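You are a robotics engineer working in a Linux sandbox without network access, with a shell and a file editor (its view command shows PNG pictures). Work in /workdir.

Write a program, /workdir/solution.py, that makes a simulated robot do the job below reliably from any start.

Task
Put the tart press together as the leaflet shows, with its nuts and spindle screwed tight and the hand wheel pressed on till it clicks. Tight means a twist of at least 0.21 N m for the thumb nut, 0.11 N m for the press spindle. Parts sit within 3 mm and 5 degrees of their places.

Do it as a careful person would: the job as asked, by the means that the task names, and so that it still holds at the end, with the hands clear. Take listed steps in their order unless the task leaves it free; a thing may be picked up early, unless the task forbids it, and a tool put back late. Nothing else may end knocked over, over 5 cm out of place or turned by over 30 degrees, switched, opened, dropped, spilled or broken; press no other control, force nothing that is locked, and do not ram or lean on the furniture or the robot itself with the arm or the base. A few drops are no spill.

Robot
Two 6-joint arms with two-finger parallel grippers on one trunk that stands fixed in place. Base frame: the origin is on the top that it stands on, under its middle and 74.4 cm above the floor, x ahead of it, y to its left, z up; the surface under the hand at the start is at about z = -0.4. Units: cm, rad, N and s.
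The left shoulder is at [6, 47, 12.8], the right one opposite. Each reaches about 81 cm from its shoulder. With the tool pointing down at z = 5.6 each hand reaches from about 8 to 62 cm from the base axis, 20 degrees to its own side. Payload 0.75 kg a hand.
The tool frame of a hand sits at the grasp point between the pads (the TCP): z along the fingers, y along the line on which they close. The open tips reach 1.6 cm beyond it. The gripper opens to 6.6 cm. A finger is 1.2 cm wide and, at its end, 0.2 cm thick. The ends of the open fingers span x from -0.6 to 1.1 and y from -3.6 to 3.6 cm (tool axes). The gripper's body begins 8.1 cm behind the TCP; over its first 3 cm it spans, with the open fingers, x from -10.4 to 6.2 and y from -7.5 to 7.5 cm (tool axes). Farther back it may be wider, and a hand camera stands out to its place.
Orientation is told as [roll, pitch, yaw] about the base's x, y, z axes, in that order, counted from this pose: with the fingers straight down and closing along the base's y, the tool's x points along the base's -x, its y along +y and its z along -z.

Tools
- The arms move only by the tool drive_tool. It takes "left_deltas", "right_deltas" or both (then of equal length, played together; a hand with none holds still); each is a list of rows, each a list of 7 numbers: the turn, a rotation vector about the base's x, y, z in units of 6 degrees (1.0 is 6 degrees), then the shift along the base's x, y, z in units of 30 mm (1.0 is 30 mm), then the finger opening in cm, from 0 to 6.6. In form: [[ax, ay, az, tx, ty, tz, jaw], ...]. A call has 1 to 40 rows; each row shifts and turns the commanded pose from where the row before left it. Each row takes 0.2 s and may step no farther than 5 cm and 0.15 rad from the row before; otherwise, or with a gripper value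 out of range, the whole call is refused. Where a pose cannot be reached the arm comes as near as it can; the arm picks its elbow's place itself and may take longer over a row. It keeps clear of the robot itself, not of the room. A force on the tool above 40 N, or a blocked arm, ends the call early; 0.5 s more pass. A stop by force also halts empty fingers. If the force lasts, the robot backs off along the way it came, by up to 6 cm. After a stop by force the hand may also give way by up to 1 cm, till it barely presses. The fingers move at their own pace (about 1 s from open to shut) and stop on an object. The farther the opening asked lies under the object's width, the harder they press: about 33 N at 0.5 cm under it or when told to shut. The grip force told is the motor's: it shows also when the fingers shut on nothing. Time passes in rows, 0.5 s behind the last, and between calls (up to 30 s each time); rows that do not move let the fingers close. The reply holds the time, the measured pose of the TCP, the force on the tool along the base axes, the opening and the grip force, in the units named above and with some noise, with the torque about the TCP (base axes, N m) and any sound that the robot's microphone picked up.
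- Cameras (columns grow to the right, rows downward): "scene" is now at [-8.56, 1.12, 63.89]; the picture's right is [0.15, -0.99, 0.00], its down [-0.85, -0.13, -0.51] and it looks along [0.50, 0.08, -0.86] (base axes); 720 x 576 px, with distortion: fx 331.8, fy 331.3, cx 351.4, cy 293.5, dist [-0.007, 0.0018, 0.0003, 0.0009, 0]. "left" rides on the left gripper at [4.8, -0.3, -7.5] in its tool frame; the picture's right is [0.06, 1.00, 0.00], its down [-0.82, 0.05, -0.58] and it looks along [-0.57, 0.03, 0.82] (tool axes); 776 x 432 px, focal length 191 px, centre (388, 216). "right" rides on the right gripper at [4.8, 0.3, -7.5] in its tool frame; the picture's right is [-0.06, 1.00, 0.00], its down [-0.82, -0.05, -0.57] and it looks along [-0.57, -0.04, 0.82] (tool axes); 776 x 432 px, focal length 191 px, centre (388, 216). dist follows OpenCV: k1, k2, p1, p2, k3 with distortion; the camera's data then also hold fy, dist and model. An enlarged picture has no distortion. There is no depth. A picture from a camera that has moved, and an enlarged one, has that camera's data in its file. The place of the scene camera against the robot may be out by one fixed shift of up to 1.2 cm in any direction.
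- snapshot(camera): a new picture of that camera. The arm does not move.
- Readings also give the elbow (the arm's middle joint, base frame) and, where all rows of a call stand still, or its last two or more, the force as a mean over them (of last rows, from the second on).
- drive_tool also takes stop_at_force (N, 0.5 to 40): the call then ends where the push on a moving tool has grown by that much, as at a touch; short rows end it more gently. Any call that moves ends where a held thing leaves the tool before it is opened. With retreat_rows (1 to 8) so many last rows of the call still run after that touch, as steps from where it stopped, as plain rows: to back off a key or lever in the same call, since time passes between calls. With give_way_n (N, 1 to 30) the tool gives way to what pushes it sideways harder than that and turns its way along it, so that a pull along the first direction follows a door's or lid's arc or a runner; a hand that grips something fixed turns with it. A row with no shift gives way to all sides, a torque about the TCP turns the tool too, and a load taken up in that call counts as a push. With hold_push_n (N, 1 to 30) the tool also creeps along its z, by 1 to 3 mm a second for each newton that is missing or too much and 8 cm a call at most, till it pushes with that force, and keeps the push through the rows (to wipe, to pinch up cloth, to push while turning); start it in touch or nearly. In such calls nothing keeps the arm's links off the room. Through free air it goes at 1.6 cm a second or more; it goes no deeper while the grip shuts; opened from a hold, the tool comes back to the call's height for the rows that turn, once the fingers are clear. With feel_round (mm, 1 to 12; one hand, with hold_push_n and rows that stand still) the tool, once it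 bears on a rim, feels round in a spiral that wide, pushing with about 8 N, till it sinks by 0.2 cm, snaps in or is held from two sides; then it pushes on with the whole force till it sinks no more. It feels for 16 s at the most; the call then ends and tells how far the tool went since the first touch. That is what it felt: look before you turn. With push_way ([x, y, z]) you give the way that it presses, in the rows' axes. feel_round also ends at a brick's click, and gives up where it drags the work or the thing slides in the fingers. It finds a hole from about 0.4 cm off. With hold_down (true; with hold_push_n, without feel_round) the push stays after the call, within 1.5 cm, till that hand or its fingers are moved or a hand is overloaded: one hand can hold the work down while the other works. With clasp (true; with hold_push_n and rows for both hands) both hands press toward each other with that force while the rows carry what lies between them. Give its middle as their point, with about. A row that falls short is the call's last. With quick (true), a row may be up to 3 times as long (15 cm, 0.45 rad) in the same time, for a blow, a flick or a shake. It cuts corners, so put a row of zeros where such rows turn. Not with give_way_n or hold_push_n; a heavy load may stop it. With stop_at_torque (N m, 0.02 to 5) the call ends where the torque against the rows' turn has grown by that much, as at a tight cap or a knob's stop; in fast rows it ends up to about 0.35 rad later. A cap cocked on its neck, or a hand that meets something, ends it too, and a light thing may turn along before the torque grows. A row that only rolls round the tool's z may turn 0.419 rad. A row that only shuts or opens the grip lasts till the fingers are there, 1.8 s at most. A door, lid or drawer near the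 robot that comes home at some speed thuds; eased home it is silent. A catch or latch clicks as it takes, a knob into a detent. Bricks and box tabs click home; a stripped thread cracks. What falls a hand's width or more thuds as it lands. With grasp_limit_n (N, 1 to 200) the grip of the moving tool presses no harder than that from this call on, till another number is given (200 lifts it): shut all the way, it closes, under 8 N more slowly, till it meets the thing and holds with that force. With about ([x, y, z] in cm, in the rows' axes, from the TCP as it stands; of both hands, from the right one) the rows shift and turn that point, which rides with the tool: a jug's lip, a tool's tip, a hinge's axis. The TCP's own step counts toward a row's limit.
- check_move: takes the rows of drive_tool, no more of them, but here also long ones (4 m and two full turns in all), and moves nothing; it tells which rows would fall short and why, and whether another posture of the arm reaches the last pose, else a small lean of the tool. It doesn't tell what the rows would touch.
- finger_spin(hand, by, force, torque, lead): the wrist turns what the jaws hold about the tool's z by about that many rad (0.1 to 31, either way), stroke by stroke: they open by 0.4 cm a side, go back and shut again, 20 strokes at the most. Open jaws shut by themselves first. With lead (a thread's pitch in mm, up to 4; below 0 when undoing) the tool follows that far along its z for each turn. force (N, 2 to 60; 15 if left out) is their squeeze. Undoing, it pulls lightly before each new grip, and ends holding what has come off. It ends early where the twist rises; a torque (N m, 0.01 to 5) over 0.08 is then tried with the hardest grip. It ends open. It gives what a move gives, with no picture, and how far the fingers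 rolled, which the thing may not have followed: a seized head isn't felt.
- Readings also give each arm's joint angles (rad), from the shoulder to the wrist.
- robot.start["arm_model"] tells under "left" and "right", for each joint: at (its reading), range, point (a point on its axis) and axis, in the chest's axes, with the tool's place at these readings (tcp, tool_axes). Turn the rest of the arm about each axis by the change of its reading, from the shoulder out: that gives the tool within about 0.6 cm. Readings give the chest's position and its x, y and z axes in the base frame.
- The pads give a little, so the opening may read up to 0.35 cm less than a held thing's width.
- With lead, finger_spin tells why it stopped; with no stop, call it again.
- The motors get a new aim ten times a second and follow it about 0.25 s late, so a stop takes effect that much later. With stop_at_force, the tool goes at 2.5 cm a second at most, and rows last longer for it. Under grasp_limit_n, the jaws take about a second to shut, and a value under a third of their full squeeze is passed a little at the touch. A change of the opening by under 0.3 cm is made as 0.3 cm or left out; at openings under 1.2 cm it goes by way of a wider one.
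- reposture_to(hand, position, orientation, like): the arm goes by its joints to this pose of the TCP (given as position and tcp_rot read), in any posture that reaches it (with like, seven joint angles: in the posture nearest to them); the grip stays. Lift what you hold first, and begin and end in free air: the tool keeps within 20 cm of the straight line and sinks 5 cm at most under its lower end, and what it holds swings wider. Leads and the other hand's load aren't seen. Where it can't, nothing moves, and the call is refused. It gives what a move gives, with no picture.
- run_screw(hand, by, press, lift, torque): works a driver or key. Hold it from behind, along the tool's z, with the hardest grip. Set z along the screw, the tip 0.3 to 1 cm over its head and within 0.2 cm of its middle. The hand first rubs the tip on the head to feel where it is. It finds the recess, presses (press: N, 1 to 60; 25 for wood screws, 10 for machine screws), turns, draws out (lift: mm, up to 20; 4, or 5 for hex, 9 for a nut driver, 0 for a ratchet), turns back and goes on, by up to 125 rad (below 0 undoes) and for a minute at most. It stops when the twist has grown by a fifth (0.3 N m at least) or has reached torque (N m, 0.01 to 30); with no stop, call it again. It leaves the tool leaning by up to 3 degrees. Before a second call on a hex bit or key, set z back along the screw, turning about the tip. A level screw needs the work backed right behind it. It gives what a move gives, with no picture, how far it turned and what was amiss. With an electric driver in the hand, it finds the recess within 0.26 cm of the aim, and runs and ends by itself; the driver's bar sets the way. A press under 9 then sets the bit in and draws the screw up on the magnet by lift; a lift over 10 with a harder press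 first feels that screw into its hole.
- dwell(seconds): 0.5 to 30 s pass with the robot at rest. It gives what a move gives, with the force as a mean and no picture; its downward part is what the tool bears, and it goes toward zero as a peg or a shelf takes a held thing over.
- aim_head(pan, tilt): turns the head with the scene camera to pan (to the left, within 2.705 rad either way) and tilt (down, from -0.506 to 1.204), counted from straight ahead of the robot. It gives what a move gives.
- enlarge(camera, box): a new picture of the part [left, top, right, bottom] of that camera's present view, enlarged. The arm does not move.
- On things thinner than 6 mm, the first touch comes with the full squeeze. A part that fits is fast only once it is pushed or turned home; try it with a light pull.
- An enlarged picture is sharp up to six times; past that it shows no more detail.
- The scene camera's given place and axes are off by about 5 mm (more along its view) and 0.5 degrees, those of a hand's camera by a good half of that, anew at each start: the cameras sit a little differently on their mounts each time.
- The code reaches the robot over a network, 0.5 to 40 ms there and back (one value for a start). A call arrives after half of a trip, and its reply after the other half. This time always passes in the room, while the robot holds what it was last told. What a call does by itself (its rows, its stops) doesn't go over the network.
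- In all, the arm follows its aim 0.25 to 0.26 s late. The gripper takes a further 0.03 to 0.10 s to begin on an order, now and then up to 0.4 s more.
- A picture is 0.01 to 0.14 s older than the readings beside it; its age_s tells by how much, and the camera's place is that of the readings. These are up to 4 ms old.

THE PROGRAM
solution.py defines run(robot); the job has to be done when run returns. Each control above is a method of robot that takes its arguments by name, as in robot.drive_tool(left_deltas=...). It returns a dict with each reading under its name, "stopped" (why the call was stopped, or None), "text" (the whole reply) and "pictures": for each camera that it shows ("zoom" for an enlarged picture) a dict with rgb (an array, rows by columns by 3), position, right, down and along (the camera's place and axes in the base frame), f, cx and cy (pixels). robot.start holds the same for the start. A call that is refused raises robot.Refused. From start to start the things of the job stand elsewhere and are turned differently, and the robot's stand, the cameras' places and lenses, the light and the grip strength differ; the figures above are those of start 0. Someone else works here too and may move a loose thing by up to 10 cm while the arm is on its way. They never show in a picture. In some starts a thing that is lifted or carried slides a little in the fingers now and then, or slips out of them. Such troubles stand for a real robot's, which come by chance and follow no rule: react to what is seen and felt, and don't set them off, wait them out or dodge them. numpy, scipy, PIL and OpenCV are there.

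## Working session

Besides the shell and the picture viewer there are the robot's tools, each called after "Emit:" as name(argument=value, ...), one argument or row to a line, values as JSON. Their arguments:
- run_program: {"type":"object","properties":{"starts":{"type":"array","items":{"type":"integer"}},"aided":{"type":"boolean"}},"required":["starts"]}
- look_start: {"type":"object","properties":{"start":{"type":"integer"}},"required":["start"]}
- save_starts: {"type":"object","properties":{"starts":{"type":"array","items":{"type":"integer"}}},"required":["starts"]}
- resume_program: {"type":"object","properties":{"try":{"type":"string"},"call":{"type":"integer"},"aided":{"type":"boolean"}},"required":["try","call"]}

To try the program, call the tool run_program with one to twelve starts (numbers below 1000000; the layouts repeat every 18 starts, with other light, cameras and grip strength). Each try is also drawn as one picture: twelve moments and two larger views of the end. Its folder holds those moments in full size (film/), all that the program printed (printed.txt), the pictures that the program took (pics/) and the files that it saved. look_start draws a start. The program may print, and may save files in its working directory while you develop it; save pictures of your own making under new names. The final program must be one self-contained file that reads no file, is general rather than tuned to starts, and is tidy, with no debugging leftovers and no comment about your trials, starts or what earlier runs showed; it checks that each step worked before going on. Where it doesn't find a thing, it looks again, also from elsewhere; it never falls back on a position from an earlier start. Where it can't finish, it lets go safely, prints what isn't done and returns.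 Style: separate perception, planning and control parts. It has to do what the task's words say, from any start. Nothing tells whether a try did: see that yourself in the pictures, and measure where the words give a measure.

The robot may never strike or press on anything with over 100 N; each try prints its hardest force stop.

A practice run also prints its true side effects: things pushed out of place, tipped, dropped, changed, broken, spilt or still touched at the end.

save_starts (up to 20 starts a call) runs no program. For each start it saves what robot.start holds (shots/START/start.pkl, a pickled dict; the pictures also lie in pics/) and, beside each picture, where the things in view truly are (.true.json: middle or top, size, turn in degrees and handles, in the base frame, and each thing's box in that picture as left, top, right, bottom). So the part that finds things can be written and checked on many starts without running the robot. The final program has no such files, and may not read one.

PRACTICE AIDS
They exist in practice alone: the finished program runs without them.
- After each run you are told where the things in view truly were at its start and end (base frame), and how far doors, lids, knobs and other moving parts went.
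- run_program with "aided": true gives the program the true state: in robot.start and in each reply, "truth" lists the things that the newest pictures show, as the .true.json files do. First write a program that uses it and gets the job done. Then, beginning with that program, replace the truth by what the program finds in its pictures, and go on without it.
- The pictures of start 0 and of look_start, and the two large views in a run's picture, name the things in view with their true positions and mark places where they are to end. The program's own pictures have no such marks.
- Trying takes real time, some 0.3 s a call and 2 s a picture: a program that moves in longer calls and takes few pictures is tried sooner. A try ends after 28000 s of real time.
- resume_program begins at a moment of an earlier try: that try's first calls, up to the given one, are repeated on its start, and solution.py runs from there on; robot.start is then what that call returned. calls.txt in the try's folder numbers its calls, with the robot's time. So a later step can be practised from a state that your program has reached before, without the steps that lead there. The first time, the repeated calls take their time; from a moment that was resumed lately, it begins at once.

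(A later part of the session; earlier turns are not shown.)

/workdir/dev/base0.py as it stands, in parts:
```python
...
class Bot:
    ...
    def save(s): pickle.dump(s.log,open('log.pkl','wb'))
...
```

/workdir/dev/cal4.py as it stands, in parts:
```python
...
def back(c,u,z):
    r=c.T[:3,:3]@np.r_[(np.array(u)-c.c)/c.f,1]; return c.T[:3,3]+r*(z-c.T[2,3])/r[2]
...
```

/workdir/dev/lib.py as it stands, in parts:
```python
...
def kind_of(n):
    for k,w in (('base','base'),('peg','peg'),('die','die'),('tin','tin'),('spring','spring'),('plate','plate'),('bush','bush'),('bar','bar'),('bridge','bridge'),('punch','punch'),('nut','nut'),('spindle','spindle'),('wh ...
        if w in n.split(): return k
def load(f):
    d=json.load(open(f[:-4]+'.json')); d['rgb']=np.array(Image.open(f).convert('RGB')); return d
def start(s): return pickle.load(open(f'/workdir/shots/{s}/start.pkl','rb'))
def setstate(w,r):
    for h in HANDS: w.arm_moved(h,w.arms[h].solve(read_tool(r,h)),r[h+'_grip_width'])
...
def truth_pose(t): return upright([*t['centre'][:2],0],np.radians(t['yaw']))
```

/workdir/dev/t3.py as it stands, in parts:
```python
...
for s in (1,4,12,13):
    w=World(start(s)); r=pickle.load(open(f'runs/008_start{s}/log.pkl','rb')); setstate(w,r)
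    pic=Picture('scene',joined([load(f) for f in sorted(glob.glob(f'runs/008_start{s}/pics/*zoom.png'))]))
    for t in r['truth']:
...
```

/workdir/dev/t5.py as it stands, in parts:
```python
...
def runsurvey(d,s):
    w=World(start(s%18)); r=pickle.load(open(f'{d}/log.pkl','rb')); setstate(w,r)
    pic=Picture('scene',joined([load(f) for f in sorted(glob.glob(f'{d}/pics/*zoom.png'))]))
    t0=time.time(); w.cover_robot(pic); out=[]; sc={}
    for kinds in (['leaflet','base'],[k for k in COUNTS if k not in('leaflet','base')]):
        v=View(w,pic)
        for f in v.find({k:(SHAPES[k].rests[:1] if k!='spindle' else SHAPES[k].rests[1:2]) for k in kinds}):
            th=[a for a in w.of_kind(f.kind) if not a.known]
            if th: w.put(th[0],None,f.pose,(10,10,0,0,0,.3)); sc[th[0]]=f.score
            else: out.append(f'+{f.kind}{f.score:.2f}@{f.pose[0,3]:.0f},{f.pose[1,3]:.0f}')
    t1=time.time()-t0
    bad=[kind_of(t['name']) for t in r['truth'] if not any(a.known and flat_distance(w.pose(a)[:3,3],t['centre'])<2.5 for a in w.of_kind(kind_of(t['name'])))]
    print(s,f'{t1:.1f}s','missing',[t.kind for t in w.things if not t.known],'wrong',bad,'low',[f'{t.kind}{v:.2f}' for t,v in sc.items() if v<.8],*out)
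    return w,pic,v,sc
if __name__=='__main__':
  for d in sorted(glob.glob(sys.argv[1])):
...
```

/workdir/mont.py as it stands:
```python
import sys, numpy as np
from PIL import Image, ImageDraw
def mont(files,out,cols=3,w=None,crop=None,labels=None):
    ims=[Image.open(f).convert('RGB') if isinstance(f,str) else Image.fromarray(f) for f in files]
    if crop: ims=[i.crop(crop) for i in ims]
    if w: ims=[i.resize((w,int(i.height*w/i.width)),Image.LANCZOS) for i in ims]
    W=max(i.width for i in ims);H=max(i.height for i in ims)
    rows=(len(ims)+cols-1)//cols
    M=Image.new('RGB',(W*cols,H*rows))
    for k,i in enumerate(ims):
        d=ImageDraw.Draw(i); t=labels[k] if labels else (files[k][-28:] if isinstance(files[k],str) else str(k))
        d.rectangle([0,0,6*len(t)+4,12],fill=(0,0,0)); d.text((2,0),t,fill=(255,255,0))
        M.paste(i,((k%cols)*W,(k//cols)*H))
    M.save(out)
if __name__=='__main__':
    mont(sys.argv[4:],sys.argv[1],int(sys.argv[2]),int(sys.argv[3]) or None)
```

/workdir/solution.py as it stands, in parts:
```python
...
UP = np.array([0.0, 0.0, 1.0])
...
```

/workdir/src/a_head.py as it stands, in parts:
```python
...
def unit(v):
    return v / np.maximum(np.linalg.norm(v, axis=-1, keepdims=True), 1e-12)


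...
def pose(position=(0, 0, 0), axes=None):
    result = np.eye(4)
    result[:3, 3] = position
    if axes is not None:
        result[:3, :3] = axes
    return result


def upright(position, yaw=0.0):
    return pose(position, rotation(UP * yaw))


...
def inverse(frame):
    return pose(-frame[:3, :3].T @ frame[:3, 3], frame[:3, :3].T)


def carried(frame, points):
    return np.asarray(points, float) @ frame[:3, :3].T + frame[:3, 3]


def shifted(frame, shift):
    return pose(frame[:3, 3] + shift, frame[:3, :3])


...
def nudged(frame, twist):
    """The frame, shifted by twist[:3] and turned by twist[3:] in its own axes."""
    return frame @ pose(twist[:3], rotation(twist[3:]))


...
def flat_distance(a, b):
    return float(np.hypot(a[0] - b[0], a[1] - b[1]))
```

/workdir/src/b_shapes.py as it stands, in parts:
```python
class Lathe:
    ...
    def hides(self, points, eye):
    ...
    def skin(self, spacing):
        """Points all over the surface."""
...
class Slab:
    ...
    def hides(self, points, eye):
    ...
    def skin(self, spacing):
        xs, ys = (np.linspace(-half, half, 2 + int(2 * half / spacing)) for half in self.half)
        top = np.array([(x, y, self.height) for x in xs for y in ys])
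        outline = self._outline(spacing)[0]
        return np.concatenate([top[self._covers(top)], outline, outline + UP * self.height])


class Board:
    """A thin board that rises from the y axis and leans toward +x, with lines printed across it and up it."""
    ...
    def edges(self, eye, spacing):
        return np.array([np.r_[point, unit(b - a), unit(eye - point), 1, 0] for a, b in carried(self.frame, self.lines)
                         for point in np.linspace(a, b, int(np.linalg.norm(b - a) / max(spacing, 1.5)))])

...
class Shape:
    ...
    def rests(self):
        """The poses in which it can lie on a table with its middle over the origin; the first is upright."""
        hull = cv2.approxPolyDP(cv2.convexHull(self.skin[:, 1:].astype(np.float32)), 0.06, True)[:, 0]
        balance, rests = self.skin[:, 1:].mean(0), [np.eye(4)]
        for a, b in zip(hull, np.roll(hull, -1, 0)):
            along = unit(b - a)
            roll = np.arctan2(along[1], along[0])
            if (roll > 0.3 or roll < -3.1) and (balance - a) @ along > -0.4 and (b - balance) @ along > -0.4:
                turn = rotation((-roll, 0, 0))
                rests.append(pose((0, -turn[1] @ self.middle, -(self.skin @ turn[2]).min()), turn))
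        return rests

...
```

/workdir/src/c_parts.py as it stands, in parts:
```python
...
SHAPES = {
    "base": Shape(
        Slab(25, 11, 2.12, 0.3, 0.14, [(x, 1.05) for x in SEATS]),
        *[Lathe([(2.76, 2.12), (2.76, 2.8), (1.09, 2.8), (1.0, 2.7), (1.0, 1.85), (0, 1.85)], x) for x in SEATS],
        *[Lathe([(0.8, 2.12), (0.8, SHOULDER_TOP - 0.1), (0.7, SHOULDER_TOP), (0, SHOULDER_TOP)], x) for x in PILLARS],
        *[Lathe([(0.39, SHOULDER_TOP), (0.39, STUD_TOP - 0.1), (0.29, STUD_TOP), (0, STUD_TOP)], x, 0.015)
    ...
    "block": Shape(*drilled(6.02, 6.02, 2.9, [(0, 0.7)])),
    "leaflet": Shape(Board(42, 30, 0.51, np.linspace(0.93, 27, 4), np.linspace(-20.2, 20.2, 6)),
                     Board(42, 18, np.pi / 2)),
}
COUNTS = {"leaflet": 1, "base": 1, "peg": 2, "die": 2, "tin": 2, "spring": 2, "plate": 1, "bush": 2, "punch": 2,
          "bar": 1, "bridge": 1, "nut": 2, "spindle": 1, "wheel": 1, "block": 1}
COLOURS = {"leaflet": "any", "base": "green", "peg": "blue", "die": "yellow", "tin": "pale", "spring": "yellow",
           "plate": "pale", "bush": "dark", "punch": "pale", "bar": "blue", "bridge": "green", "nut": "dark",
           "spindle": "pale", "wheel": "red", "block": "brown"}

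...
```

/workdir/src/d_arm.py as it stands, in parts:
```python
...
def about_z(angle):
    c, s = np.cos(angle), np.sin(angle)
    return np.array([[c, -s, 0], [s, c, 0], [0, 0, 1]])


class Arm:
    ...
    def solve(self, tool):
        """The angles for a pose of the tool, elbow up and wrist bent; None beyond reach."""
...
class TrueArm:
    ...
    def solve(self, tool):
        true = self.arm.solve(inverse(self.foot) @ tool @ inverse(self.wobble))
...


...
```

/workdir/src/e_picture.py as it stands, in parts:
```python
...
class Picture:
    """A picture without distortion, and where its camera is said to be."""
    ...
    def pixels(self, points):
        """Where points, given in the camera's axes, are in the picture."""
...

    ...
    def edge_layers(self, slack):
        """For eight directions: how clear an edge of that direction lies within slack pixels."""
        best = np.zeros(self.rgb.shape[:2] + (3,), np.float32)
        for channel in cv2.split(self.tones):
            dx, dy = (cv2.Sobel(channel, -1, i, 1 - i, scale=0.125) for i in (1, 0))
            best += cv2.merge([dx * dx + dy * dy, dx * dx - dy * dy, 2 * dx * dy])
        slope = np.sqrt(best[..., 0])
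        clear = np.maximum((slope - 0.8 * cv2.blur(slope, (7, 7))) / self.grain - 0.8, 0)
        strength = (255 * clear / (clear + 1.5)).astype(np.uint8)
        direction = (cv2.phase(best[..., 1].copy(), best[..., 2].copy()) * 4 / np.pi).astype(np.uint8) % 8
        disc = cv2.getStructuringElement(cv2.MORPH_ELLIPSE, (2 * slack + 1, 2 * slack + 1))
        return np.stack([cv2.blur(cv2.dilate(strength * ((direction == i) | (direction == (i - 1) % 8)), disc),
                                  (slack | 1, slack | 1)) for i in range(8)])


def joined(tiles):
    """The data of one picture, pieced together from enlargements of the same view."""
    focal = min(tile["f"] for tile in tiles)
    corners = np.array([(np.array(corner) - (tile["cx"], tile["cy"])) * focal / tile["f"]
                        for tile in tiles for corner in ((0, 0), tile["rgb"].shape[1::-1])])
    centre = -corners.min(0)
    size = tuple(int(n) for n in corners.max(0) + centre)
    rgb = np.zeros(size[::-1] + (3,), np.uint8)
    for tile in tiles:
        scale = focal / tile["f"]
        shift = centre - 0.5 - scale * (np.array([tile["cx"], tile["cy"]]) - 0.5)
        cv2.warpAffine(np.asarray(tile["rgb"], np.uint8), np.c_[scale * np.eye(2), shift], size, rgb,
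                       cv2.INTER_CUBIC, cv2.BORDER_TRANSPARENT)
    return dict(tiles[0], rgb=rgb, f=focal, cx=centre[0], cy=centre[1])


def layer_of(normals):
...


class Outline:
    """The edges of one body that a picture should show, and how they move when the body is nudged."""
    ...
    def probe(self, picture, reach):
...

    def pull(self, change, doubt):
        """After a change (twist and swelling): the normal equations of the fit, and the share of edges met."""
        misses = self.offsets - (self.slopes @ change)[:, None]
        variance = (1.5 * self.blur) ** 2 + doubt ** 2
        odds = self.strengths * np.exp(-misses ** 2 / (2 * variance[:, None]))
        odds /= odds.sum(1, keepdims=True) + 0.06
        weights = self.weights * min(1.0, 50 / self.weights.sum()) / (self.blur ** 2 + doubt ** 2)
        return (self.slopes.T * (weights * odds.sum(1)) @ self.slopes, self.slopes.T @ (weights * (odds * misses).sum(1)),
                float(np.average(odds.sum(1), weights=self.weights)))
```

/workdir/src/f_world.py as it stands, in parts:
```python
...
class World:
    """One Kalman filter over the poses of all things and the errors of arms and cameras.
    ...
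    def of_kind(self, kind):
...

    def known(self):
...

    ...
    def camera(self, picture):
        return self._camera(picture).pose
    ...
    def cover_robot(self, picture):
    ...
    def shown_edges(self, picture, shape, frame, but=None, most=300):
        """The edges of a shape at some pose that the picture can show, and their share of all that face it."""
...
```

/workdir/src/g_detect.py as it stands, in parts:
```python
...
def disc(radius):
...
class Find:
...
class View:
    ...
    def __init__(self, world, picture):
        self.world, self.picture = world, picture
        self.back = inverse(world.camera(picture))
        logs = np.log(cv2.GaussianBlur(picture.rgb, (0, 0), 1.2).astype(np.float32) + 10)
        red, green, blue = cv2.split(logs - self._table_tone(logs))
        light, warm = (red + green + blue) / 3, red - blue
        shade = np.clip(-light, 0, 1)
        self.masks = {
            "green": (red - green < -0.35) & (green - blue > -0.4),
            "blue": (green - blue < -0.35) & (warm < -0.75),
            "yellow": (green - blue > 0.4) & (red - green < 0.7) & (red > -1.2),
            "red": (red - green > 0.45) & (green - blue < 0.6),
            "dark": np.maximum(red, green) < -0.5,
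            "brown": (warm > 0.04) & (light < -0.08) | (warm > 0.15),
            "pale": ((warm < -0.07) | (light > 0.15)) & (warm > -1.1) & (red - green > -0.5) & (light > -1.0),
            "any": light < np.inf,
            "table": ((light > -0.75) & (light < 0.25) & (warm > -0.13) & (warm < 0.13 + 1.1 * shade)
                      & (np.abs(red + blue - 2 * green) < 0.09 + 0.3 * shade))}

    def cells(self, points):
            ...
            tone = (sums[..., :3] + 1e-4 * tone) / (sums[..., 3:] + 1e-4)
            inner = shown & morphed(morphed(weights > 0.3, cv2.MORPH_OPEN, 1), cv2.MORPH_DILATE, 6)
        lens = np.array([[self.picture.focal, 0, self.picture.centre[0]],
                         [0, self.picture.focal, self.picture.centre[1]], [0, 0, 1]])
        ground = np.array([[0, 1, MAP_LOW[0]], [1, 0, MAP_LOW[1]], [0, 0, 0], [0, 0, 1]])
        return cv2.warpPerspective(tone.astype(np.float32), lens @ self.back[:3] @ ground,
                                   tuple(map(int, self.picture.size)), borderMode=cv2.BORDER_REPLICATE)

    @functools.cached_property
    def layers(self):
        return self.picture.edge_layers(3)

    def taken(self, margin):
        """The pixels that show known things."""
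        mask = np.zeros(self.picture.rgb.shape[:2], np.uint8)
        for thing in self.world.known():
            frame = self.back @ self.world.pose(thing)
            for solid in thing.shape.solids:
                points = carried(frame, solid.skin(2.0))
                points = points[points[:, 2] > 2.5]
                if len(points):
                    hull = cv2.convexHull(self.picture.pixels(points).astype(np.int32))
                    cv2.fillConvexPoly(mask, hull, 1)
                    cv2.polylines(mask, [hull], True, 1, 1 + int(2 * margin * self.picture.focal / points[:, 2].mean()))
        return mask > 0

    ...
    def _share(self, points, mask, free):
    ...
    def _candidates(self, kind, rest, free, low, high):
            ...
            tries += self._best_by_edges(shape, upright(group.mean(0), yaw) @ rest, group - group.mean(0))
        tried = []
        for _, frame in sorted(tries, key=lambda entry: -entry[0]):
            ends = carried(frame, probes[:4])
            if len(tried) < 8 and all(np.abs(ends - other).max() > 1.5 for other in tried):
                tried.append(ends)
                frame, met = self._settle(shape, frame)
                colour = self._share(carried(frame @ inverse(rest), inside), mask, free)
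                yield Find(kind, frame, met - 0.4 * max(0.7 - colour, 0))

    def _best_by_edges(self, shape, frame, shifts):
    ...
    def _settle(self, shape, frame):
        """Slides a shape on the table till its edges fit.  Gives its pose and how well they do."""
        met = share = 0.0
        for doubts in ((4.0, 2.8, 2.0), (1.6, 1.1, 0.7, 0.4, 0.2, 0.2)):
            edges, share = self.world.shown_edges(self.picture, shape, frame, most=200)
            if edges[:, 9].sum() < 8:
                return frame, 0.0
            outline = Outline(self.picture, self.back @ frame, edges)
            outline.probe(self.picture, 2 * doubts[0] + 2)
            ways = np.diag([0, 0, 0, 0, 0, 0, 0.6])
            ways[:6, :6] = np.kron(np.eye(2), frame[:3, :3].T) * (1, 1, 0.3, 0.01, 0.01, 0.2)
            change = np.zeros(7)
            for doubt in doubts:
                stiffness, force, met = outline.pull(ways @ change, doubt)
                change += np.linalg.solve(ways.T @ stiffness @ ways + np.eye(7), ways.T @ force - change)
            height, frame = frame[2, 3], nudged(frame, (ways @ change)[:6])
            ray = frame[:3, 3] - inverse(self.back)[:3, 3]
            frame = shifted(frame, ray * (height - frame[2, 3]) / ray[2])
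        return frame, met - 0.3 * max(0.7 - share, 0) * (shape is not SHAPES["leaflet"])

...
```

View /tmp/m1.png

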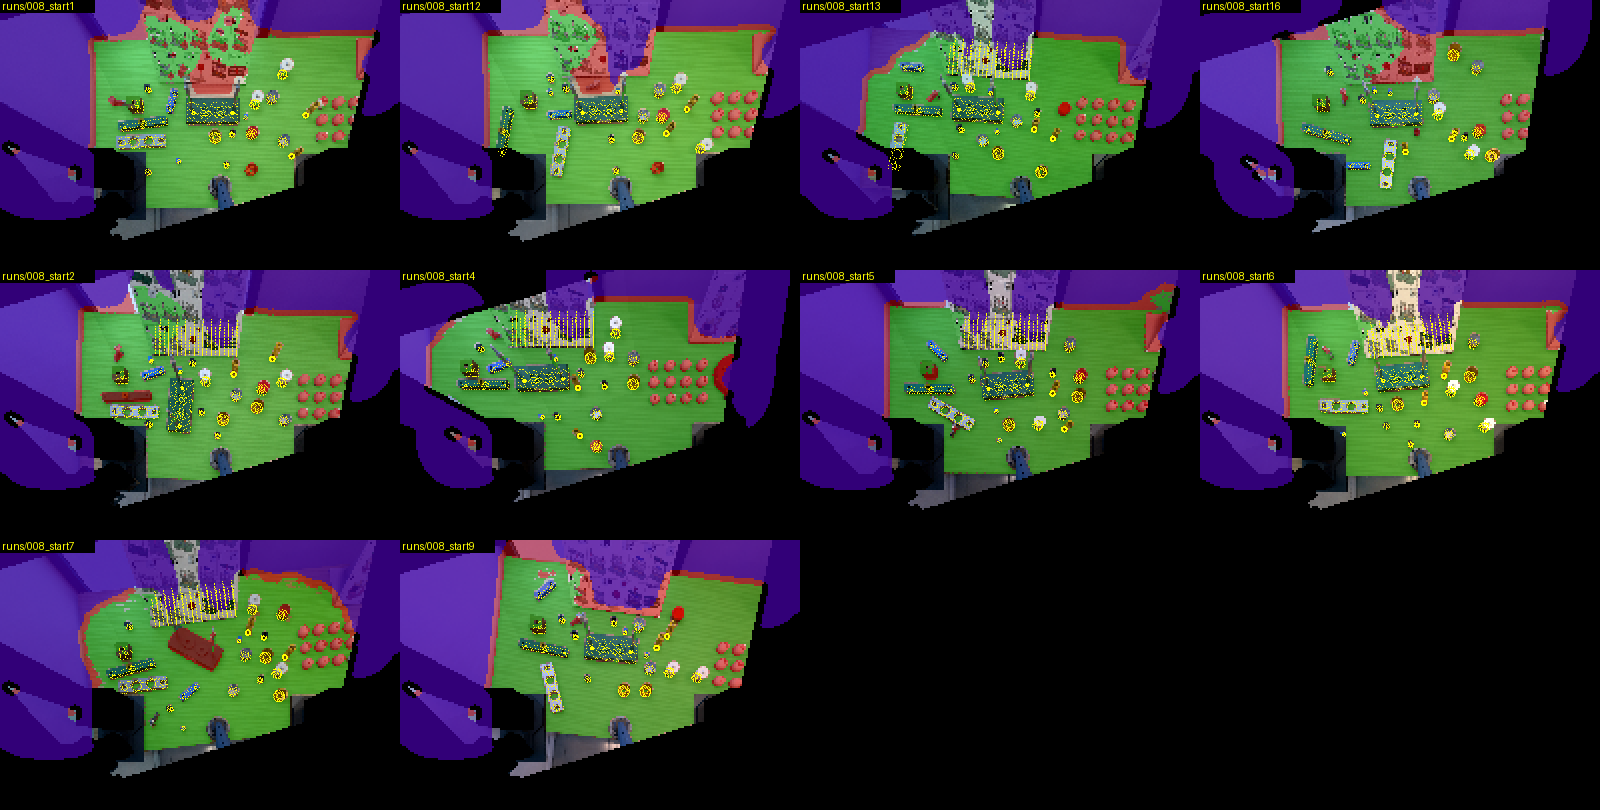

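```bash
cd /workdir && python - <<'E'
s=open('/workdir/src/e_picture.py').read()
s=s.replace('''    def pull(self, change, doubt):''','''    def clearness(self, change):
        """How clear and how close the edges met after a change are, from 0 to 1."""
        misses = (self.offsets - (self.slopes @ change)[:, None]) / (self.blur[:, None] + 0.4)
        return float(np.average((self.strengths * np.exp(-misses ** 2 / 2)).max(1), weights=self.weights))

    def pull(self, change, doubt):''')
open('/workdir/src/e_picture.py','w').write(s)
s=open('/workdir/src/g_detect.py').read()
s=s.replace("(1, 1, 0.3, 0.01, 0.01, 0.2)","(1, 1, 0.08 * shape.bound, 0.01, 0.01, 0.2)")
s=s.replace('(red - green > 0.45) & (green - blue < 0.6)','red - green > 0.55')
s=s.replace('''                yield Find(kind, frame, met - 0.4 * max(0.7 - colour, 0))
''','''                f = Find(kind, frame, met - 0.4 * max(0.7 - colour, 0))
                edges, share = self.world.shown_edges(self.picture, shape, frame, most=200)
                if len(edges) > 8:
                    o = Outline(self.picture, self.back @ frame, edges)
                    row, column, _ = self.picture.cells(o.pixels)
                    lay = np.average(self.fine[layer_of(o.normals), row, column], weights=o.weights) / 255
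                    eye = inverse(self.back @ frame)[:3, 3]
                    ray = unit(edges[:, :3] - eye)
                    ring = edges[:, :3] + 0.45 * unit(edges[:, 6:9] - ray * (ray * edges[:, 6:9]).sum(1, keepdims=True)) + 2 * shape.bound * ray
                    ring = ring[~shape.hides(ring, eye)]
                    f.feat = (met, self.clear, lay, colour, self._share(carried(frame, ring), mask, free), self._share(carried(frame, ring), self.masks["table"], free), share)
                    ALL.append(f)
                yield f
''')
s=s.replace('''            height, frame = frame[2, 3]''','''            self.clear = outline.clearness(ways @ change)
            height, frame = frame[2, 3]''')
s=s.replace('''    def taken(self''','''    @functools.cached_property
    def fine(self):
        return self.picture.edge_layers(1)

    def taken(self''')
open('/workdir/src/g_detect.py','w').write(s)
E
cat > dev/t6.py <<'E'
__name__='x'
exec(open('/workdir/dev/t5.py').read())
R=[]
for d in sorted(glob.glob(sys.argv[1])):
    ALL=[]; s=int(d.split('start')[-1]); w,pic,v,sc=runsurvey(d,s); T=pickle.load(open(f'{d}/log.pkl','rb'))['truth']
    for f in ALL:
        ts=[t for t in T if kind_of(t['name'])==f.kind]; near=min(T,key=lambda t:flat_distance(t['centre'],f.pose[:3,3]))
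        u,vv=pic.pixels(carried(v.back@f.pose,SHAPES[f.kind].middle)); 
        R.append(dict(s=s,k=f.kind,p=f.pose,f=np.array(f.feat),near=kind_of(near['name']) if flat_distance(near['centre'],f.pose[:3,3])<2.5 else '-'))
pickle.dump(R,open(sys.argv[2],'wb'))
E
(python dev/t6.py 'runs/008_start1*' /tmp/f1.pkl | cut -c1-110 & python dev/t6.py 'runs/008_start[2-9]' /tmp/f2.pkl | cut -c1-110; wait) 
cat > dev/t7.py <<'E'
exec(open('/workdir/dev/lib.py').read())
R=pickle.load(open('/tmp/f1.pkl','rb'))+pickle.load(open('/tmp/f2.pkl','rb'))
sc=lambda f:(f[1]+f[2])/2-.3*f[4]*(f[4]<2)-.4*max(.7-f[3],0)
print('met clear lay colour ringmask ringtable share')
for k,n in COUNTS.items():
    good=[];bad=[]
    for s in {r['s'] for r in R}:
        c=sorted([r for r in R if r['s']==s and r['k']==k],key=lambda r:-sc(r['f'])); u=[]
        for r in c:
            if all(flat_distance(r['p'][:3,3],o['p'][:3,3])>2.5 for o in u): u.append(r)
        good+=u[:n]; bad+=u[n:]
    g=min(good,key=lambda r:sc(r['f'])); print(k,'med',np.median([r['f'] for r in good],0),'worst',g['s'],g['near'],g['f'],round(sc(g['f']),2),end=' | ')
    if bad: g=max(bad,key=lambda r:sc(r['f'])); print('false',g['s'],g['near'],g['p'][:2,3].round(),g['f'],round(sc(g['f']),2),end='')
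    print()
E
python dev/t7.py
```

```text
1 23.0s missing ['leaflet', 'die', 'spindle'] wrong ['tin', 'spring', 'die', 'punch'] low ['base0.76'] +tin0.8
12 22.5s missing ['leaflet', 'die', 'spindle'] wrong ['punch', 'peg', 'die', 'tin', 'spring', 'punch'] low ['b
13 19.2s missing ['spindle'] wrong [] low ['leaflet0.80', 'punch0.79'] +tin0.87@53,25 +tin0.85@26,-29 +tin0.85
16 22.8s missing ['leaflet', 'spindle'] wrong ['bush'] low ['base0.73', 'plate0.72', 'bush0.63'] +nut0.85@28,1
2 23.9s missing ['bridge', 'spindle'] wrong ['bridge'] low ['leaflet0.79', 'punch0.79'] +tin0.87@30,-49 +tin0.
4 18.8s missing ['plate', 'spindle'] wrong ['plate'] low ['leaflet0.73', 'peg0.80'] +tin0.90@66,2 +tin0.89@36,
5 20.3s missing ['spindle', 'block'] wrong [] low ['leaflet0.75'] +tin0.89@50,-1 +tin0.88@34,-45 +tin0.87@25,-
6 20.8s missing ['spindle'] wrong [] low ['leaflet0.62'] +tin0.88@34,-45 +tin0.88@25,-45 +tin0.86@35,-17 +tin0
7 26.5s missing ['base', 'spindle'] wrong ['base'] low [] +tin0.87@62,-17 +tin0.87@40,-49 +tin0.83@39,-42 +tin
9 22.7s missing ['leaflet', 'spindle'] wrong ['bar'] low ['base0.72'] +tin0.85@27,-41 +tin0.83@31,-49 +tin0.80
met clear lay colour ringmask ringtable share
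leaflet med [0.68 0.51 0.55 1.   1.   0.42 0.82] worst 6 - [0.62 0.45 0.48 1.   1.   0.24 0.89] 0.17 | false 7 - [53. 21.] [0.66 0.51 0.57 1.   1.   0.44 0.8 ] 0.24
base med [0.79 0.59 0.53 0.71 0.18 0.54 1.  ] worst 7 base [0.52 0.33 0.39 0.79 0.19 0.49 1.  ] 0.3 | false 4 - [40. 30.] [0.4  0.29 0.33 0.62 0.12 0.73 1.  ] 0.24
peg med [0.9  0.85 0.91 1.   0.   0.93 1.  ] worst 6 peg [0.86 0.78 0.86 1.   0.87 0.13 1.  ] 0.55 | false 7 - [51. 45.] [0.6  0.45 0.57 0.58 0.21 0.46 1.  ] 0.4
die med [0.89 0.78 0.84 0.96 0.   0.93 1.  ] worst 1 die [0.75 0.54 0.75 0.92 0.   1.   1.  ] 0.64 | false 7 - [ 51. -17.] [0.4  0.26 0.3  0.67 0.17 0.72 1.  ] 0.22
tin med [0.94 0.81 0.82 1.   0.12 0.62 1.  ] worst 9 tin [0.9  0.67 0.69 1.   0.27 0.57 0.74] 0.6 | false 5 punch [ 18. -10.] [0.86 0.79 0.81 1.   0.2  0.82 1.  ] 0.74
spring med [0.93 0.78 0.84 1.   0.   1.   1.  ] worst 13 spring [0.93 0.74 0.77 1.   0.   1.   1.  ] 0.76 | false 9 spring [ 37. -17.] [0.72 0.42 0.38 0.62 0.12 0.86 1.  ] 0.34
plate med [0.85 0.72 0.67 0.79 0.11 0.8  1.  ] worst 4 - [0.53 0.5  0.5  0.69 0.35 0.78 0.43] 0.39 | false 6 - [ 68. -16.] [0.6  0.7  0.68 0.56 0.4  0.7  0.33] 0.51
bush med [0.88 0.76 0.84 1.   0.18 0.86 1.  ] worst 2 bush [0.89 0.74 0.82 1.   0.3  0.8  1.  ] 0.69 | false 12 - [54. 34.] [0.75 0.65 0.68 1.   0.09 0.94 1.  ] 0.63
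punch med [0.84 0.73 0.75 1.   0.19 0.71 1.  ] worst 12 - [0.79 0.66 0.61 1.   0.25 0.72 1.  ] 0.57 | false 6 tin [ 11. -14.] [0.66 0.49 0.62 0.96 0.   1.   1.  ] 0.56
bar med [0.9  0.86 0.92 0.9  0.01 0.91 1.  ] worst 16 bar [0.9  0.83 0.85 0.79 0.01 0.65 1.  ] 0.84 | false 4 - [45. 62.] [0.61 0.53 0.57 0.54 0.01 0.98 0.99] 0.48
bridge med [0.9  0.87 0.85 0.71 0.02 0.86 1.  ] worst 2 bridge [0.38 0.21 0.31 0.54 0.36 0.42 1.  ] 0.09 | false 4 - [37. 55.] [0.6  0.49 0.54 1.   0.03 0.88 0.68] 0.51
nut med [0.93 0.83 0.9  1.   0.03 1.   1.  ] worst 1 - [0.9  0.75 0.8  1.   0.53 0.53 1.  ] 0.61 | false 12 bush [9. 1.] [0.87 0.79 0.78 1.   0.14 0.91 1.  ] 0.75
spindle med [0.61 0.43 0.39 0.81 0.47 0.42 0.88] worst 16 - [0.58 0.32 0.28 0.71 0.37 0.53 1.  ] 0.19 | false 6 - [ 66. -12.] [0.65 0.66 0.74 0.28 0.71 0.55 0.35] 0.32
wheel med [0.92 0.74 0.74 1.   0.01 0.79 1.  ] worst 9 - [0.86 0.66 0.69 1.   0.01 0.69 1.  ] 0.67 | false 4 - [ 31. -53.] [0.6  0.36 0.2  0.7  0.27 0.63 0.44] 0.2
block med [0.92 0.87 0.92 1.   0.25 0.97 1.  ] worst 5 die [0.55 0.29 0.26 0.92 0.22 0.97 1.  ] 0.21 | false 6 - [44. 47.] [0.72 0.47 0.57 0.83 0.53 0.37 1.  ] 0.36
```

```bash
cd /workdir && python - <<'E'
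import sys; sys.path.insert(0,'/workdir')
from mont import mont
mont([f'/tmp/det{s}.png' for s in (7,5)],'/tmp/m1.png',2,crop=(880,0,1640,480))
E
```

```text
(no output)
```

View /tmp/m1.png

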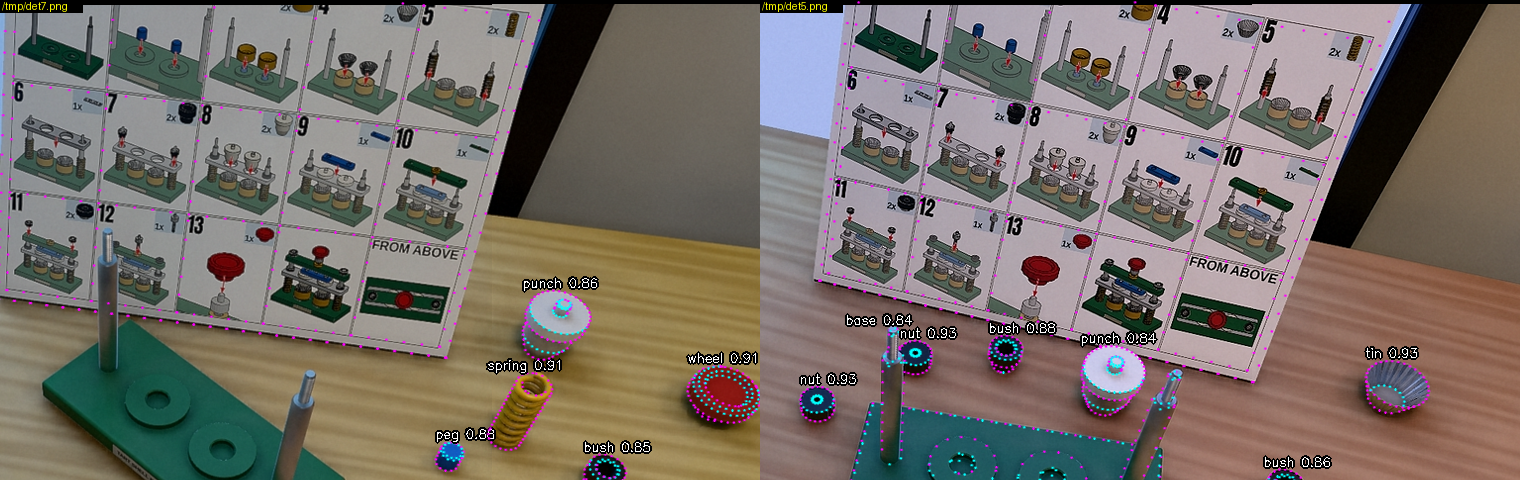

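```bash
cd /workdir && cat > dev/t4.py <<'E'
exec(open('/workdir/dev/lib.py').read())
from scipy.optimize import minimize
from scipy.ndimage import map_coordinates
for s,x0 in ((1,(50.56,9.4,-.02)),):
    w=World(start(s)); r=pickle.load(open(f'runs/008_start{s}/log.pkl','rb')); setstate(w,r)
    pic=Picture('scene',joined([load(f) for f in sorted(glob.glob(f'runs/008_start{s}/pics/*zoom.png'))]))
    for t in r['truth']:
        th=[a for a in w.of_kind(kind_of(t['name'])) if not a.known]
        if th: w.put(th[0],None,truth_pose(t),(.05,.05,0,0,0,.01))
    w.cover_robot(pic); met=w.fit(pic,w.known(),most=20); back=inverse(w.camera(pic))
    g=pic.rgb.mean(2).astype(np.float32); ridge=np.minimum(cv2.morphologyEx(g,cv2.MORPH_BLACKHAT,disc(2)),60)
    v=np.array([*x0,.51,20.2,.93,27,0])
    for sg in (3,1.5,1):
        R=cv2.GaussianBlur(ridge,(0,0),sg)
        def f(v):
            b=Board(42,30,v[3],np.linspace(v[5],v[6],4),np.linspace(-v[4],v[4],6))
            P=np.concatenate([np.linspace(a,c,60) for a,c in carried(b.frame,b.lines[4:])]); px=pic.pixels(carried(back@upright([v[0],v[1],0],v[2]),P))
            return -map_coordinates(R,px[:,::-1].T,order=1).mean()
        o=minimize(f,v,method='Nelder-Mead',options=dict(initial_simplex=np.r_[[v],v+np.diag([.2,.2,.01,.01,.1,.1,.2,.1])],maxiter=1500)); v=o.x; print(np.round(v,3).tolist(),o.fun)
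    b=Board(42,30,v[3],np.linspace(v[5],v[6],4),np.linspace(-v[4],v[4],6)); im=pic.rgb.copy()
    for p in pic.pixels(carried(back@upright([v[0],v[1],0],v[2]),b.edges(UP,1)[:,:3])): cv2.circle(im,tuple(np.rint(p).astype(int)),1,(255,0,255),-1)
    Image.fromarray(im[:430,900:1550]).save('/tmp/m1.png')
E
python dev/t4.py
```

```text
[50.342, 9.413, -0.029, 0.523, 20.136, 0.885, 27.252, 0.134] -17.22124671936035
[50.339, 9.432, -0.029, 0.526, 20.178, 0.915, 27.286, 0.125] -25.796009063720703
[50.337, 9.436, -0.029, 0.525, 20.179, 0.915, 27.289, 0.175] -31.344804763793945
```

View /tmp/m1.png

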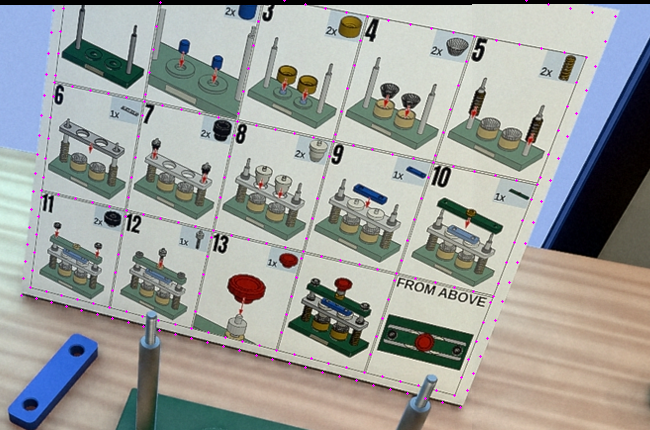

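```bash
cd /workdir && python - <<'E'
s=open('/workdir/src/c_parts.py').read()
s=s.replace('''Board(42, 30, 0.51, np.linspace(0.93, 27, 4), np.linspace(-20.2, 20.2, 6)),
                     Board(42, 18, np.pi / 2))''','''Board(41.75, 30.2, np.pi / 6, np.linspace(0.92, 27.3, 4), np.linspace(-20.18, 20.18, 6)),
                     Board(41.75, 18, np.pi / 2))''')
s=s.replace('"tin": "pale"','"tin": "ribbed"').replace('"spindle": "pale"','"spindle": "ribbed"').replace('"leaflet": "any"','"leaflet": "printed"')
open('/workdir/src/c_parts.py','w').write(s)
s=open('/workdir/src/b_shapes.py').read()
s=s.replace("unit(eye - point), 1, 0] for a, b in carried(self.frame, self.lines)\n","unit(eye - point), 1, 0.08]\n                         for a, b in carried(self.frame, self.lines)\n")
s=s.replace("(roll > 0.3 or roll < -3.1) and (balance - a) @ along > -0.4 and (b - balance) @ along > -0.4:","(roll > 0.3 or roll < -3.1) and (b - a) @ along > 0.7 and min((balance - a) @ along, (b - balance) @ along) > -0.4:")
open('/workdir/src/b_shapes.py','w').write(s)
E
cat > src/g_detect.py <<'E'
# ======================================================================
# Perception: finding things and free room on the table
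# ======================================================================

MAP_LOW, MAP_SIZE = np.array([-40.0, -90.0]), (135, 200)
MAP_CELLS = np.stack([*np.mgrid[:MAP_SIZE[0], :MAP_SIZE[1]], np.zeros(MAP_SIZE)], -1) + np.r_[MAP_LOW, 0]


def map_index(points):
    cells = np.clip(np.rint(points[..., :2] - MAP_LOW).astype(int), 0, np.array(MAP_SIZE) - 1)
    return cells[..., 0], cells[..., 1]


def morphed(mask, operation, radius):
    return cv2.morphologyEx(mask.astype(np.uint8), operation, disc(radius)) > 0


def within(points, low, high):
    return ((points[..., :len(low)] >= low) & (points[..., :len(low)] <= high)).all(-1)


class Find:
    def __init__(self, kind, frame, score):
        self.kind, self.pose, self.score = kind, frame, score
        self.skin = carried(frame, SHAPES[kind].skin)

    def overlaps(self, skin):
        near = cKDTree(skin).query(self.skin, distance_upper_bound=0.6)[0] < 0.6
        return near.sum() > 0.25 * min(len(skin), len(self.skin))


class View:
    """A picture in which things are looked for on the table: first by colour, then by their edges."""

    GOOD_SCORE = 0.5

    def __init__(self, world, picture):
        self.world, self.picture = world, picture
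        self.back = inverse(world.camera(picture))
        self.layers = functools.lru_cache(picture.edge_layers)
        logs = np.log(cv2.GaussianBlur(picture.rgb, (0, 0), 1.2).astype(np.float32) + 10)
        red, green, blue = cv2.split(logs - self._table_tone(logs))
        light, warm, tint = (red + green + blue) / 3, red - blue, np.abs(red + blue - 2 * green)
        shade = np.clip(-light, 0, 1)
        contrast = cv2.morphologyEx(light, cv2.MORPH_GRADIENT, disc(3))
        plain = (warm > -1.1) & (tint < 0.45) & (light > -1.3)
        self.masks = {
            "green": (red - green < -0.3) & (green - blue > -0.45),
            "blue": (green - blue < -0.35) & (warm < -0.75),
            "yellow": (green - blue > 0.4) & (red - green < 0.7) & (red > -1.2),
            "red": red - green > 0.55,
            "dark": np.maximum(red, green) < -0.5,
            "brown": (warm > -0.1) & (light < -0.15) | (warm > 0.12),
            "pale": plain & ((warm < -0.07) | (light > 0.15)),
            "ribbed": plain & (contrast > 0.2) & (warm < 0.5),
            "printed": morphed(contrast > 0.3, cv2.MORPH_DILATE, 8),
            "table": (light > -0.75) & (light < 0.25) & (warm > -0.15) & (warm < 0.13 + 1.1 * shade)
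            & (tint < 0.09 + 0.3 * shade) & (contrast < 0.25),
            "foreign": (contrast > 0.3) | (tint > 0.4) | (light < -0.9)}

    def cells(self, points):
        seen = carried(self.back, points)
        row, column, shown = self.picture.cells(self.picture.pixels(seen))
        return row, column, shown & (seen[..., 2] > 2.5)

    def _table_tone(self, logs):
        """The colour of the bare table at each pixel, followed outward from the middle of the work place."""
        row, column, shown = self.cells(MAP_CELLS)
        colours = cv2.blur(logs, (5, 5))[row, column]
        inner = shown & within(MAP_CELLS, (0, -30), (50, 55))
        if inner.sum() < 50:
            return np.median(logs, (0, 1))
        tone = np.broadcast_to(np.median(colours[inner], 0), colours.shape)
        for _ in range(12):
            off = colours - tone
            light = off.mean(2, keepdims=True)
            weights = inner * np.exp(-(light[..., 0] / 0.25) ** 2 - (((off - light) / 0.06) ** 2).sum(2))
            sums = cv2.GaussianBlur(np.dstack([colours * weights[..., None], weights]), (0, 0), 4)
            tone = (sums[..., :3] + 1e-4 * tone) / (sums[..., 3:] + 1e-4)
            inner = shown & morphed(morphed(weights > 0.3, cv2.MORPH_OPEN, 1), cv2.MORPH_DILATE, 6)
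        lens = np.array([[self.picture.focal, 0, self.picture.centre[0]],
                         [0, self.picture.focal, self.picture.centre[1]], [0, 0, 1]])
        ground = np.array([[0, 1, MAP_LOW[0]], [1, 0, MAP_LOW[1]], [0, 0, 0], [0, 0, 1]])
        return cv2.warpPerspective(tone.astype(np.float32), lens @ self.back[:3] @ ground,
                                   tuple(map(int, self.picture.size)), borderMode=cv2.BORDER_REPLICATE)

    def taken(self, margin):
        """The pixels that show known things."""
        mask = np.zeros(self.picture.rgb.shape[:2], np.uint8)
        for thing in self.world.known():
            frame = self.back @ self.world.pose(thing)
            for solid in thing.shape.solids:
                points = carried(frame, solid.skin(2.0))
                points = points[points[:, 2] > 2.5]
                if len(points):
                    hull = cv2.convexHull(self.picture.pixels(points).astype(np.int32))
                    cv2.fillConvexPoly(mask, hull, 1)
                    cv2.polylines(mask, [hull], True, 1, 1 + int(2 * margin * self.picture.focal / points[:, 2].mean()))
        return mask > 0

    def find(self, things, rests_of, low=(-12, -60), high=(80, 95)):
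        """The poses of as many of the things as are found between two corners, in the rests that rests_of gives."""
        free = ~self.taken(0)
        finds = [find for kind in dict.fromkeys(thing.kind for thing in things) for rest in rests_of(kind)
                 for find in self._candidates(kind, rest, free, low, high) if find.score > self.GOOD_SCORE]
        skins, found = [carried(self.world.pose(thing), thing.shape.skin) for thing in self.world.known()], {}
        for find in sorted(finds, key=lambda find: -find.score):
            waiting = [thing for thing in things if thing.kind == find.kind and thing not in found]
            if waiting and not any(find.overlaps(skin) for skin in skins):
                found[waiting[0]] = find
                skins.append(find.skin)
        return found

    def _share(self, points, mask, free):
        row, column, shown = self.cells(points)
        shown &= free[row, column]
        return (mask[row, column] & shown).sum(-1) / np.maximum(shown.sum(-1), 0.3 * points.shape[-2])

    def _candidates(self, kind, rest, free, low, high):
        shape, mask = SHAPES[kind], self.masks[COLOURS[kind]]
        step, yaws, tipped = 0.5 + 0.01 * shape.bound, np.zeros(1), abs(rest[2, 2]) < 0.99
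        if kind == "leaflet":
            yaws, low, high = np.arange(-0.3, 0.31, 0.03), (35, -20), (75, 60)
        elif tipped or not shape.round:
            yaws = np.arange(0, np.pi * (1 + tipped), 0.7 / shape.bound)
        places = np.mgrid[low[0]:high[0]:step, low[1]:high[1]:step, :1].reshape(3, -1).T
        probes = carried(rest, shape.skin[np.random.default_rng(0).permutation(len(shape.skin))[:24]])
        middle = carried(rest, shape.middle)
        inside, outside = probes - 0.25 * unit(probes - middle), probes + 3.5 * unit((probes - middle) * (1, 3, 0))
        rough = self._share(MAP_CELLS[:, :, None] + inside[np.argsort(np.hypot(*inside[:, :2].T))[:4]], mask, free)
        places = places[morphed(rough > 0.6, cv2.MORPH_DILATE, 1 + int(shape.bound / 3))[map_index(places)]]
        groups = []
        for yaw in yaws:
            turn = about_z(yaw).T
            kept = places[self._share(places[:, None] + inside[:6] @ turn, mask, free) > 0.3]
            shares = self._share(kept[:, None] + inside @ turn, mask, free)
            kept, shares = kept[shares > 0.4], shares[shares > 0.4]
            shares -= 0.7 * self._share(kept[:, None] + outside @ turn, mask, free)
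            patches = np.floor(kept[:, :2] / (6 + 2 * shape.bound)) @ (1, 100)
            for patch in np.unique(patches):
                best = shares[patches == patch].max()
                chosen = (patches == patch) & (shares > best - 0.35)
                groups.append((best, yaw, kept[chosen], shares[chosen]))
        tries = []
        for _, yaw, group, shares in sorted(groups, key=lambda group: -group[0])[:30 + 3 * len(yaws)]:
            frame = upright(group.mean(0), yaw) @ rest
            scores = self._edge_scores(shape, frame, group - group.mean(0), free) + 0.3 * shares
            for _ in range(2):
                best = np.argmax(scores)
                tries.append((scores[best], upright(group[best], yaw) @ rest))
                scores = scores - 9 * (np.linalg.norm(group - group[best], axis=1) < 2)
        tried = []
        for _, frame in sorted(tries, key=lambda entry: -entry[0]):
            ends = carried(frame, probes[:4])
            if len(tried) < 7 and all(np.abs(ends - other).max() > 1.0 for other in tried):
                tried.append(ends)
                frame, score = self._settle(shape, frame)
                colour = self._share(carried(frame @ inverse(rest), inside), mask, free)
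                yield Find(kind, frame, score - 0.6 * max(0.65 - colour, 0))

    def _edge_scores(self, shape, frame, shifts, free):
        eye = inverse(self.back @ frame)[:3, 3]
        edges = shape.edges(eye, 0.3 + 0.06 * shape.bound)
        edges = edges[~shape.hides(edges[:, :3] + 0.05 * edges[:, 6:9], eye)]
        layer = layer_of(Outline(self.picture, self.back @ frame, edges).normals)
        row, column, shown = self.cells(carried(frame, edges[:, :3]) + shifts[:, None])
        values = np.where(shown & free[row, column], self.layers(3 if shape.bound < 4 else 6)[layer, row, column], 90)
        return values @ edges[:, 9] / edges[:, 9].sum() / 255

    def _settle(self, shape, frame):
        """Slides a shape on the table till its edges fit.  Gives its pose and how well they do."""
        height, score = frame[2, 3], 0.0
        for doubts in ((6.0, 4.0, 3.0), (3.0, 2.2, 1.6), (1.1, 0.7, 0.4, 0.2)):
            edges, share = self.world.shown_edges(self.picture, shape, frame, most=200)
            if edges[:, 9].sum() < 8:
                return frame, 0.0
            outline = Outline(self.picture, self.back @ frame, edges)
            outline.probe(self.picture, 2 * doubts[0] + 2)
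            ways = np.diag([0, 0, 0, 0, 0, 0, 0.6])
            ways[:6, :6] = np.kron(np.eye(2), frame[:3, :3].T) * (1, 1, 0.04 * shape.bound, 0.01, 0.01, 0.2)
            change = np.zeros(7)
            for doubt in doubts:
                stiffness, force, _ = outline.pull(ways @ change, doubt)
                change += np.linalg.solve(ways.T @ stiffness @ ways + np.eye(7), ways.T @ force - change)
            change = ways @ change
            frame = nudged(frame, change[:6])
            row, column, _ = self.picture.cells(outline.pixels + outline.flow @ change[:6])
            aligned = np.average(self.layers(1)[layer_of(outline.normals), row, column], weights=outline.weights) / 255
            score = (outline.clearness(change) + aligned) / 2 - 0.4 * max(0.6 - share, 0)
        ray = frame[:3, 3] - inverse(self.back)[:3, 3]
        return shifted(frame, ray * (height - frame[2, 3]) / ray[2]), score + 0.008 * min(shape.bound, 15)

    def terrain(self):
        """For each cell of the map: how high anything foreign may stand there, and whether it is bare table."""
        row, column, shown = self.cells(MAP_CELLS)
        taken = self.taken(1.0)[row, column]
        bare = morphed(self.masks["table"], cv2.MORPH_ERODE, 2)[row, column] & shown & ~taken
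        labels = cv2.connectedComponents(morphed(bare, cv2.MORPH_OPEN, 1).astype(np.uint8), connectivity=4)[1]
        table = (labels > 0) & np.isin(labels, labels[within(MAP_CELLS, (5, -30), (45, 55))])
        places = np.concatenate([MAP_CELLS[table]] + [carried(self.world.pose(thing), thing.shape.skin) + 4
                                                     for thing in self.world.known()])
        beyond = ~within(MAP_CELLS, MAP_LOW, places[:, :2].max(0) + 2)
        own = np.any([within(MAP_CELLS, arm.shoulder[:2] - 14, arm.shoulder[:2] + 14)
                      for arm in self.world.arms.values()], 0)
        open_ground = shown & ~taken & ~own & within(MAP_CELLS, (8, -90), places[:, :2].max(0) - 5)
        foreign = morphed(self.masks["foreign"], cv2.MORPH_DILATE, 4)[row, column] & open_ground
        rising = morphed(morphed(foreign, cv2.MORPH_CLOSE, 3) & open_ground & ~table, cv2.MORPH_OPEN, 1)
        heights, eye = 100.0 * beyond, inverse(self.back)[:3, 3]
        for height in range(1, 28):
            heights[rising] = height
            rising &= ~table[map_index(eye + (MAP_CELLS - eye) * eye[2] / (eye[2] - height))]
        inside = cv2.fillConvexPoly(np.zeros(MAP_SIZE, np.uint8), cv2.convexHull(np.argwhere(table)[:, ::-1].copy()), 1)
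        return heights, (inside > 0) & (heights == 0) & (table | taken)


E
python - <<'E'
s=open('/workdir/src/e_picture.py').read()
s=s.replace('''        disc = cv2.getStructuringElement(cv2.MORPH_ELLIPSE, (2 * slack + 1, 2 * slack + 1))
        return np.stack([cv2.blur(cv2.dilate(strength * ((direction == i) | (direction == (i - 1) % 8)), disc),
''','''        return np.stack([cv2.blur(cv2.dilate(strength * ((direction == i) | (direction == (i - 1) % 8)), disc(slack)),
''')
s=s.replace('''def joined(''','''def disc(radius):
    return cv2.getStructuringElement(cv2.MORPH_ELLIPSE, (2 * radius + 1, 2 * radius + 1))


def joined(''')
open('/workdir/src/e_picture.py','w').write(s)
s=open('/workdir/dev/t5.py').read()
a=s.index("    for kinds in");b=s.index("    t1=time")
s=s[:a]+'''    v=View(w,pic)
    for kinds in (['leaflet'],['base'],['peg','die','spring','bush','bar','bridge','nut','wheel'],['tin','plate','punch','block'],['spindle']):
        for t,f in v.find([t for t in w.things if t.kind in kinds],lambda k:SHAPES[k].rests[:1] if k!='spindle' else SHAPES[k].rests[1:2]).items():
            w.put(t,None,f.pose,(10,10,0,0,0,.3)); sc[t]=f.score
    t1=time.time()-t0
    if len(sys.argv)>2:
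        View.GOOD_SCORE=.4
        for t,f in v.find([w.of_kind(k)[0] for k in COUNTS if k not in('leaflet','base')],lambda k:SHAPES[k].rests[:1] if k!='spindle' else SHAPES[k].rests[1:2]).items(): out.append(f'+{f.kind}{f.score:.2f}@{f.pose[0,3]:.0f},{f.pose[1,3]:.0f}')
        View.GOOD_SCORE=.5
'''+s[b:].replace("    t1=time.time()-t0\n","").replace("v<.8","v<.72").replace("'/tmp/m1.png'","'/tmp/m%d.png'%(1+('[' in sys.argv[1]))")
open('/workdir/dev/t5.py','w').write(s)
E
(python dev/t5.py 'runs/008_start1*' 1 & python dev/t5.py 'runs/008_start[2-9]' 1; wait); python mont.py /tmp/m3.png 1 0 /tmp/m2.png /tmp/m1.png; python -c "
from PIL import Image; Image.open('/tmp/m3.png').crop((0,0,1600,810)).save('/tmp/m3.png')"
```

```text
1 16.3s missing ['nut', 'spindle'] wrong ['tin', 'spring', 'punch'] low ['tin0.71', 'punch0.68', 'punch0.68'] +nut0.80@8,35 +plate0.46@-12,12 +spindle0.46@40,-52 +bridge0.44@16,48 +bar0.44@-0,-3
12 12.9s missing [] wrong ['punch', 'peg', 'tin', 'spring', 'punch'] low ['die0.69', 'tin0.70', 'punch0.68', 'tin0.67', 'punch0.67', 'spindle0.71'] +plate0.68@67,-13 +nut0.51@34,-3 +bar0.46@-2,-1 +spindle0.42@56,29 +bridge0.41@5,39
13 12.9s missing [] wrong [] low ['spindle0.59'] +bar0.52@-1,-4 +bridge0.47@15,46 +nut0.46@58,-59 +tin0.45@33,-38
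16 12.2s missing ['plate', 'spindle'] wrong ['plate'] low ['tin0.61', 'tin0.60'] +bar0.49@-2,-3 +plate0.42@76,51
2 15.1s missing ['bridge'] wrong ['bridge'] low ['punch0.72', 'punch0.69', 'spindle0.55'] +bush0.55@31,46 +bar0.51@-2,-4 +plate0.49@78,-10
4 11.3s missing ['plate'] wrong ['tin', 'plate'] low ['tin0.66', 'tin0.60', 'spindle0.50'] +tin0.55@76,-48 +punch0.49@21,11 +bar0.48@-1,-2 +bridge0.48@16,48 +nut0.45@62,-54 +spindle0.40@59,56
5 13.2s missing [] wrong [] low [] +peg0.46@2,1 +tin0.45@33,-45 +bar0.43@-0,-2
6 12.5s missing ['tin', 'spindle'] wrong ['tin'] low ['tin0.71'] +punch0.55@11,-14 +bar0.51@-6,-1 +tin0.42@42,-45
7 16.0s missing [] wrong [] low [] +bar0.48@-4,0 +tin0.47@47,-41 +plate0.43@5,-39
9 13.3s missing [] wrong ['bar'] low ['wheel0.71', 'tin0.61', 'spindle0.56'] +bar0.53@-2,-3
```

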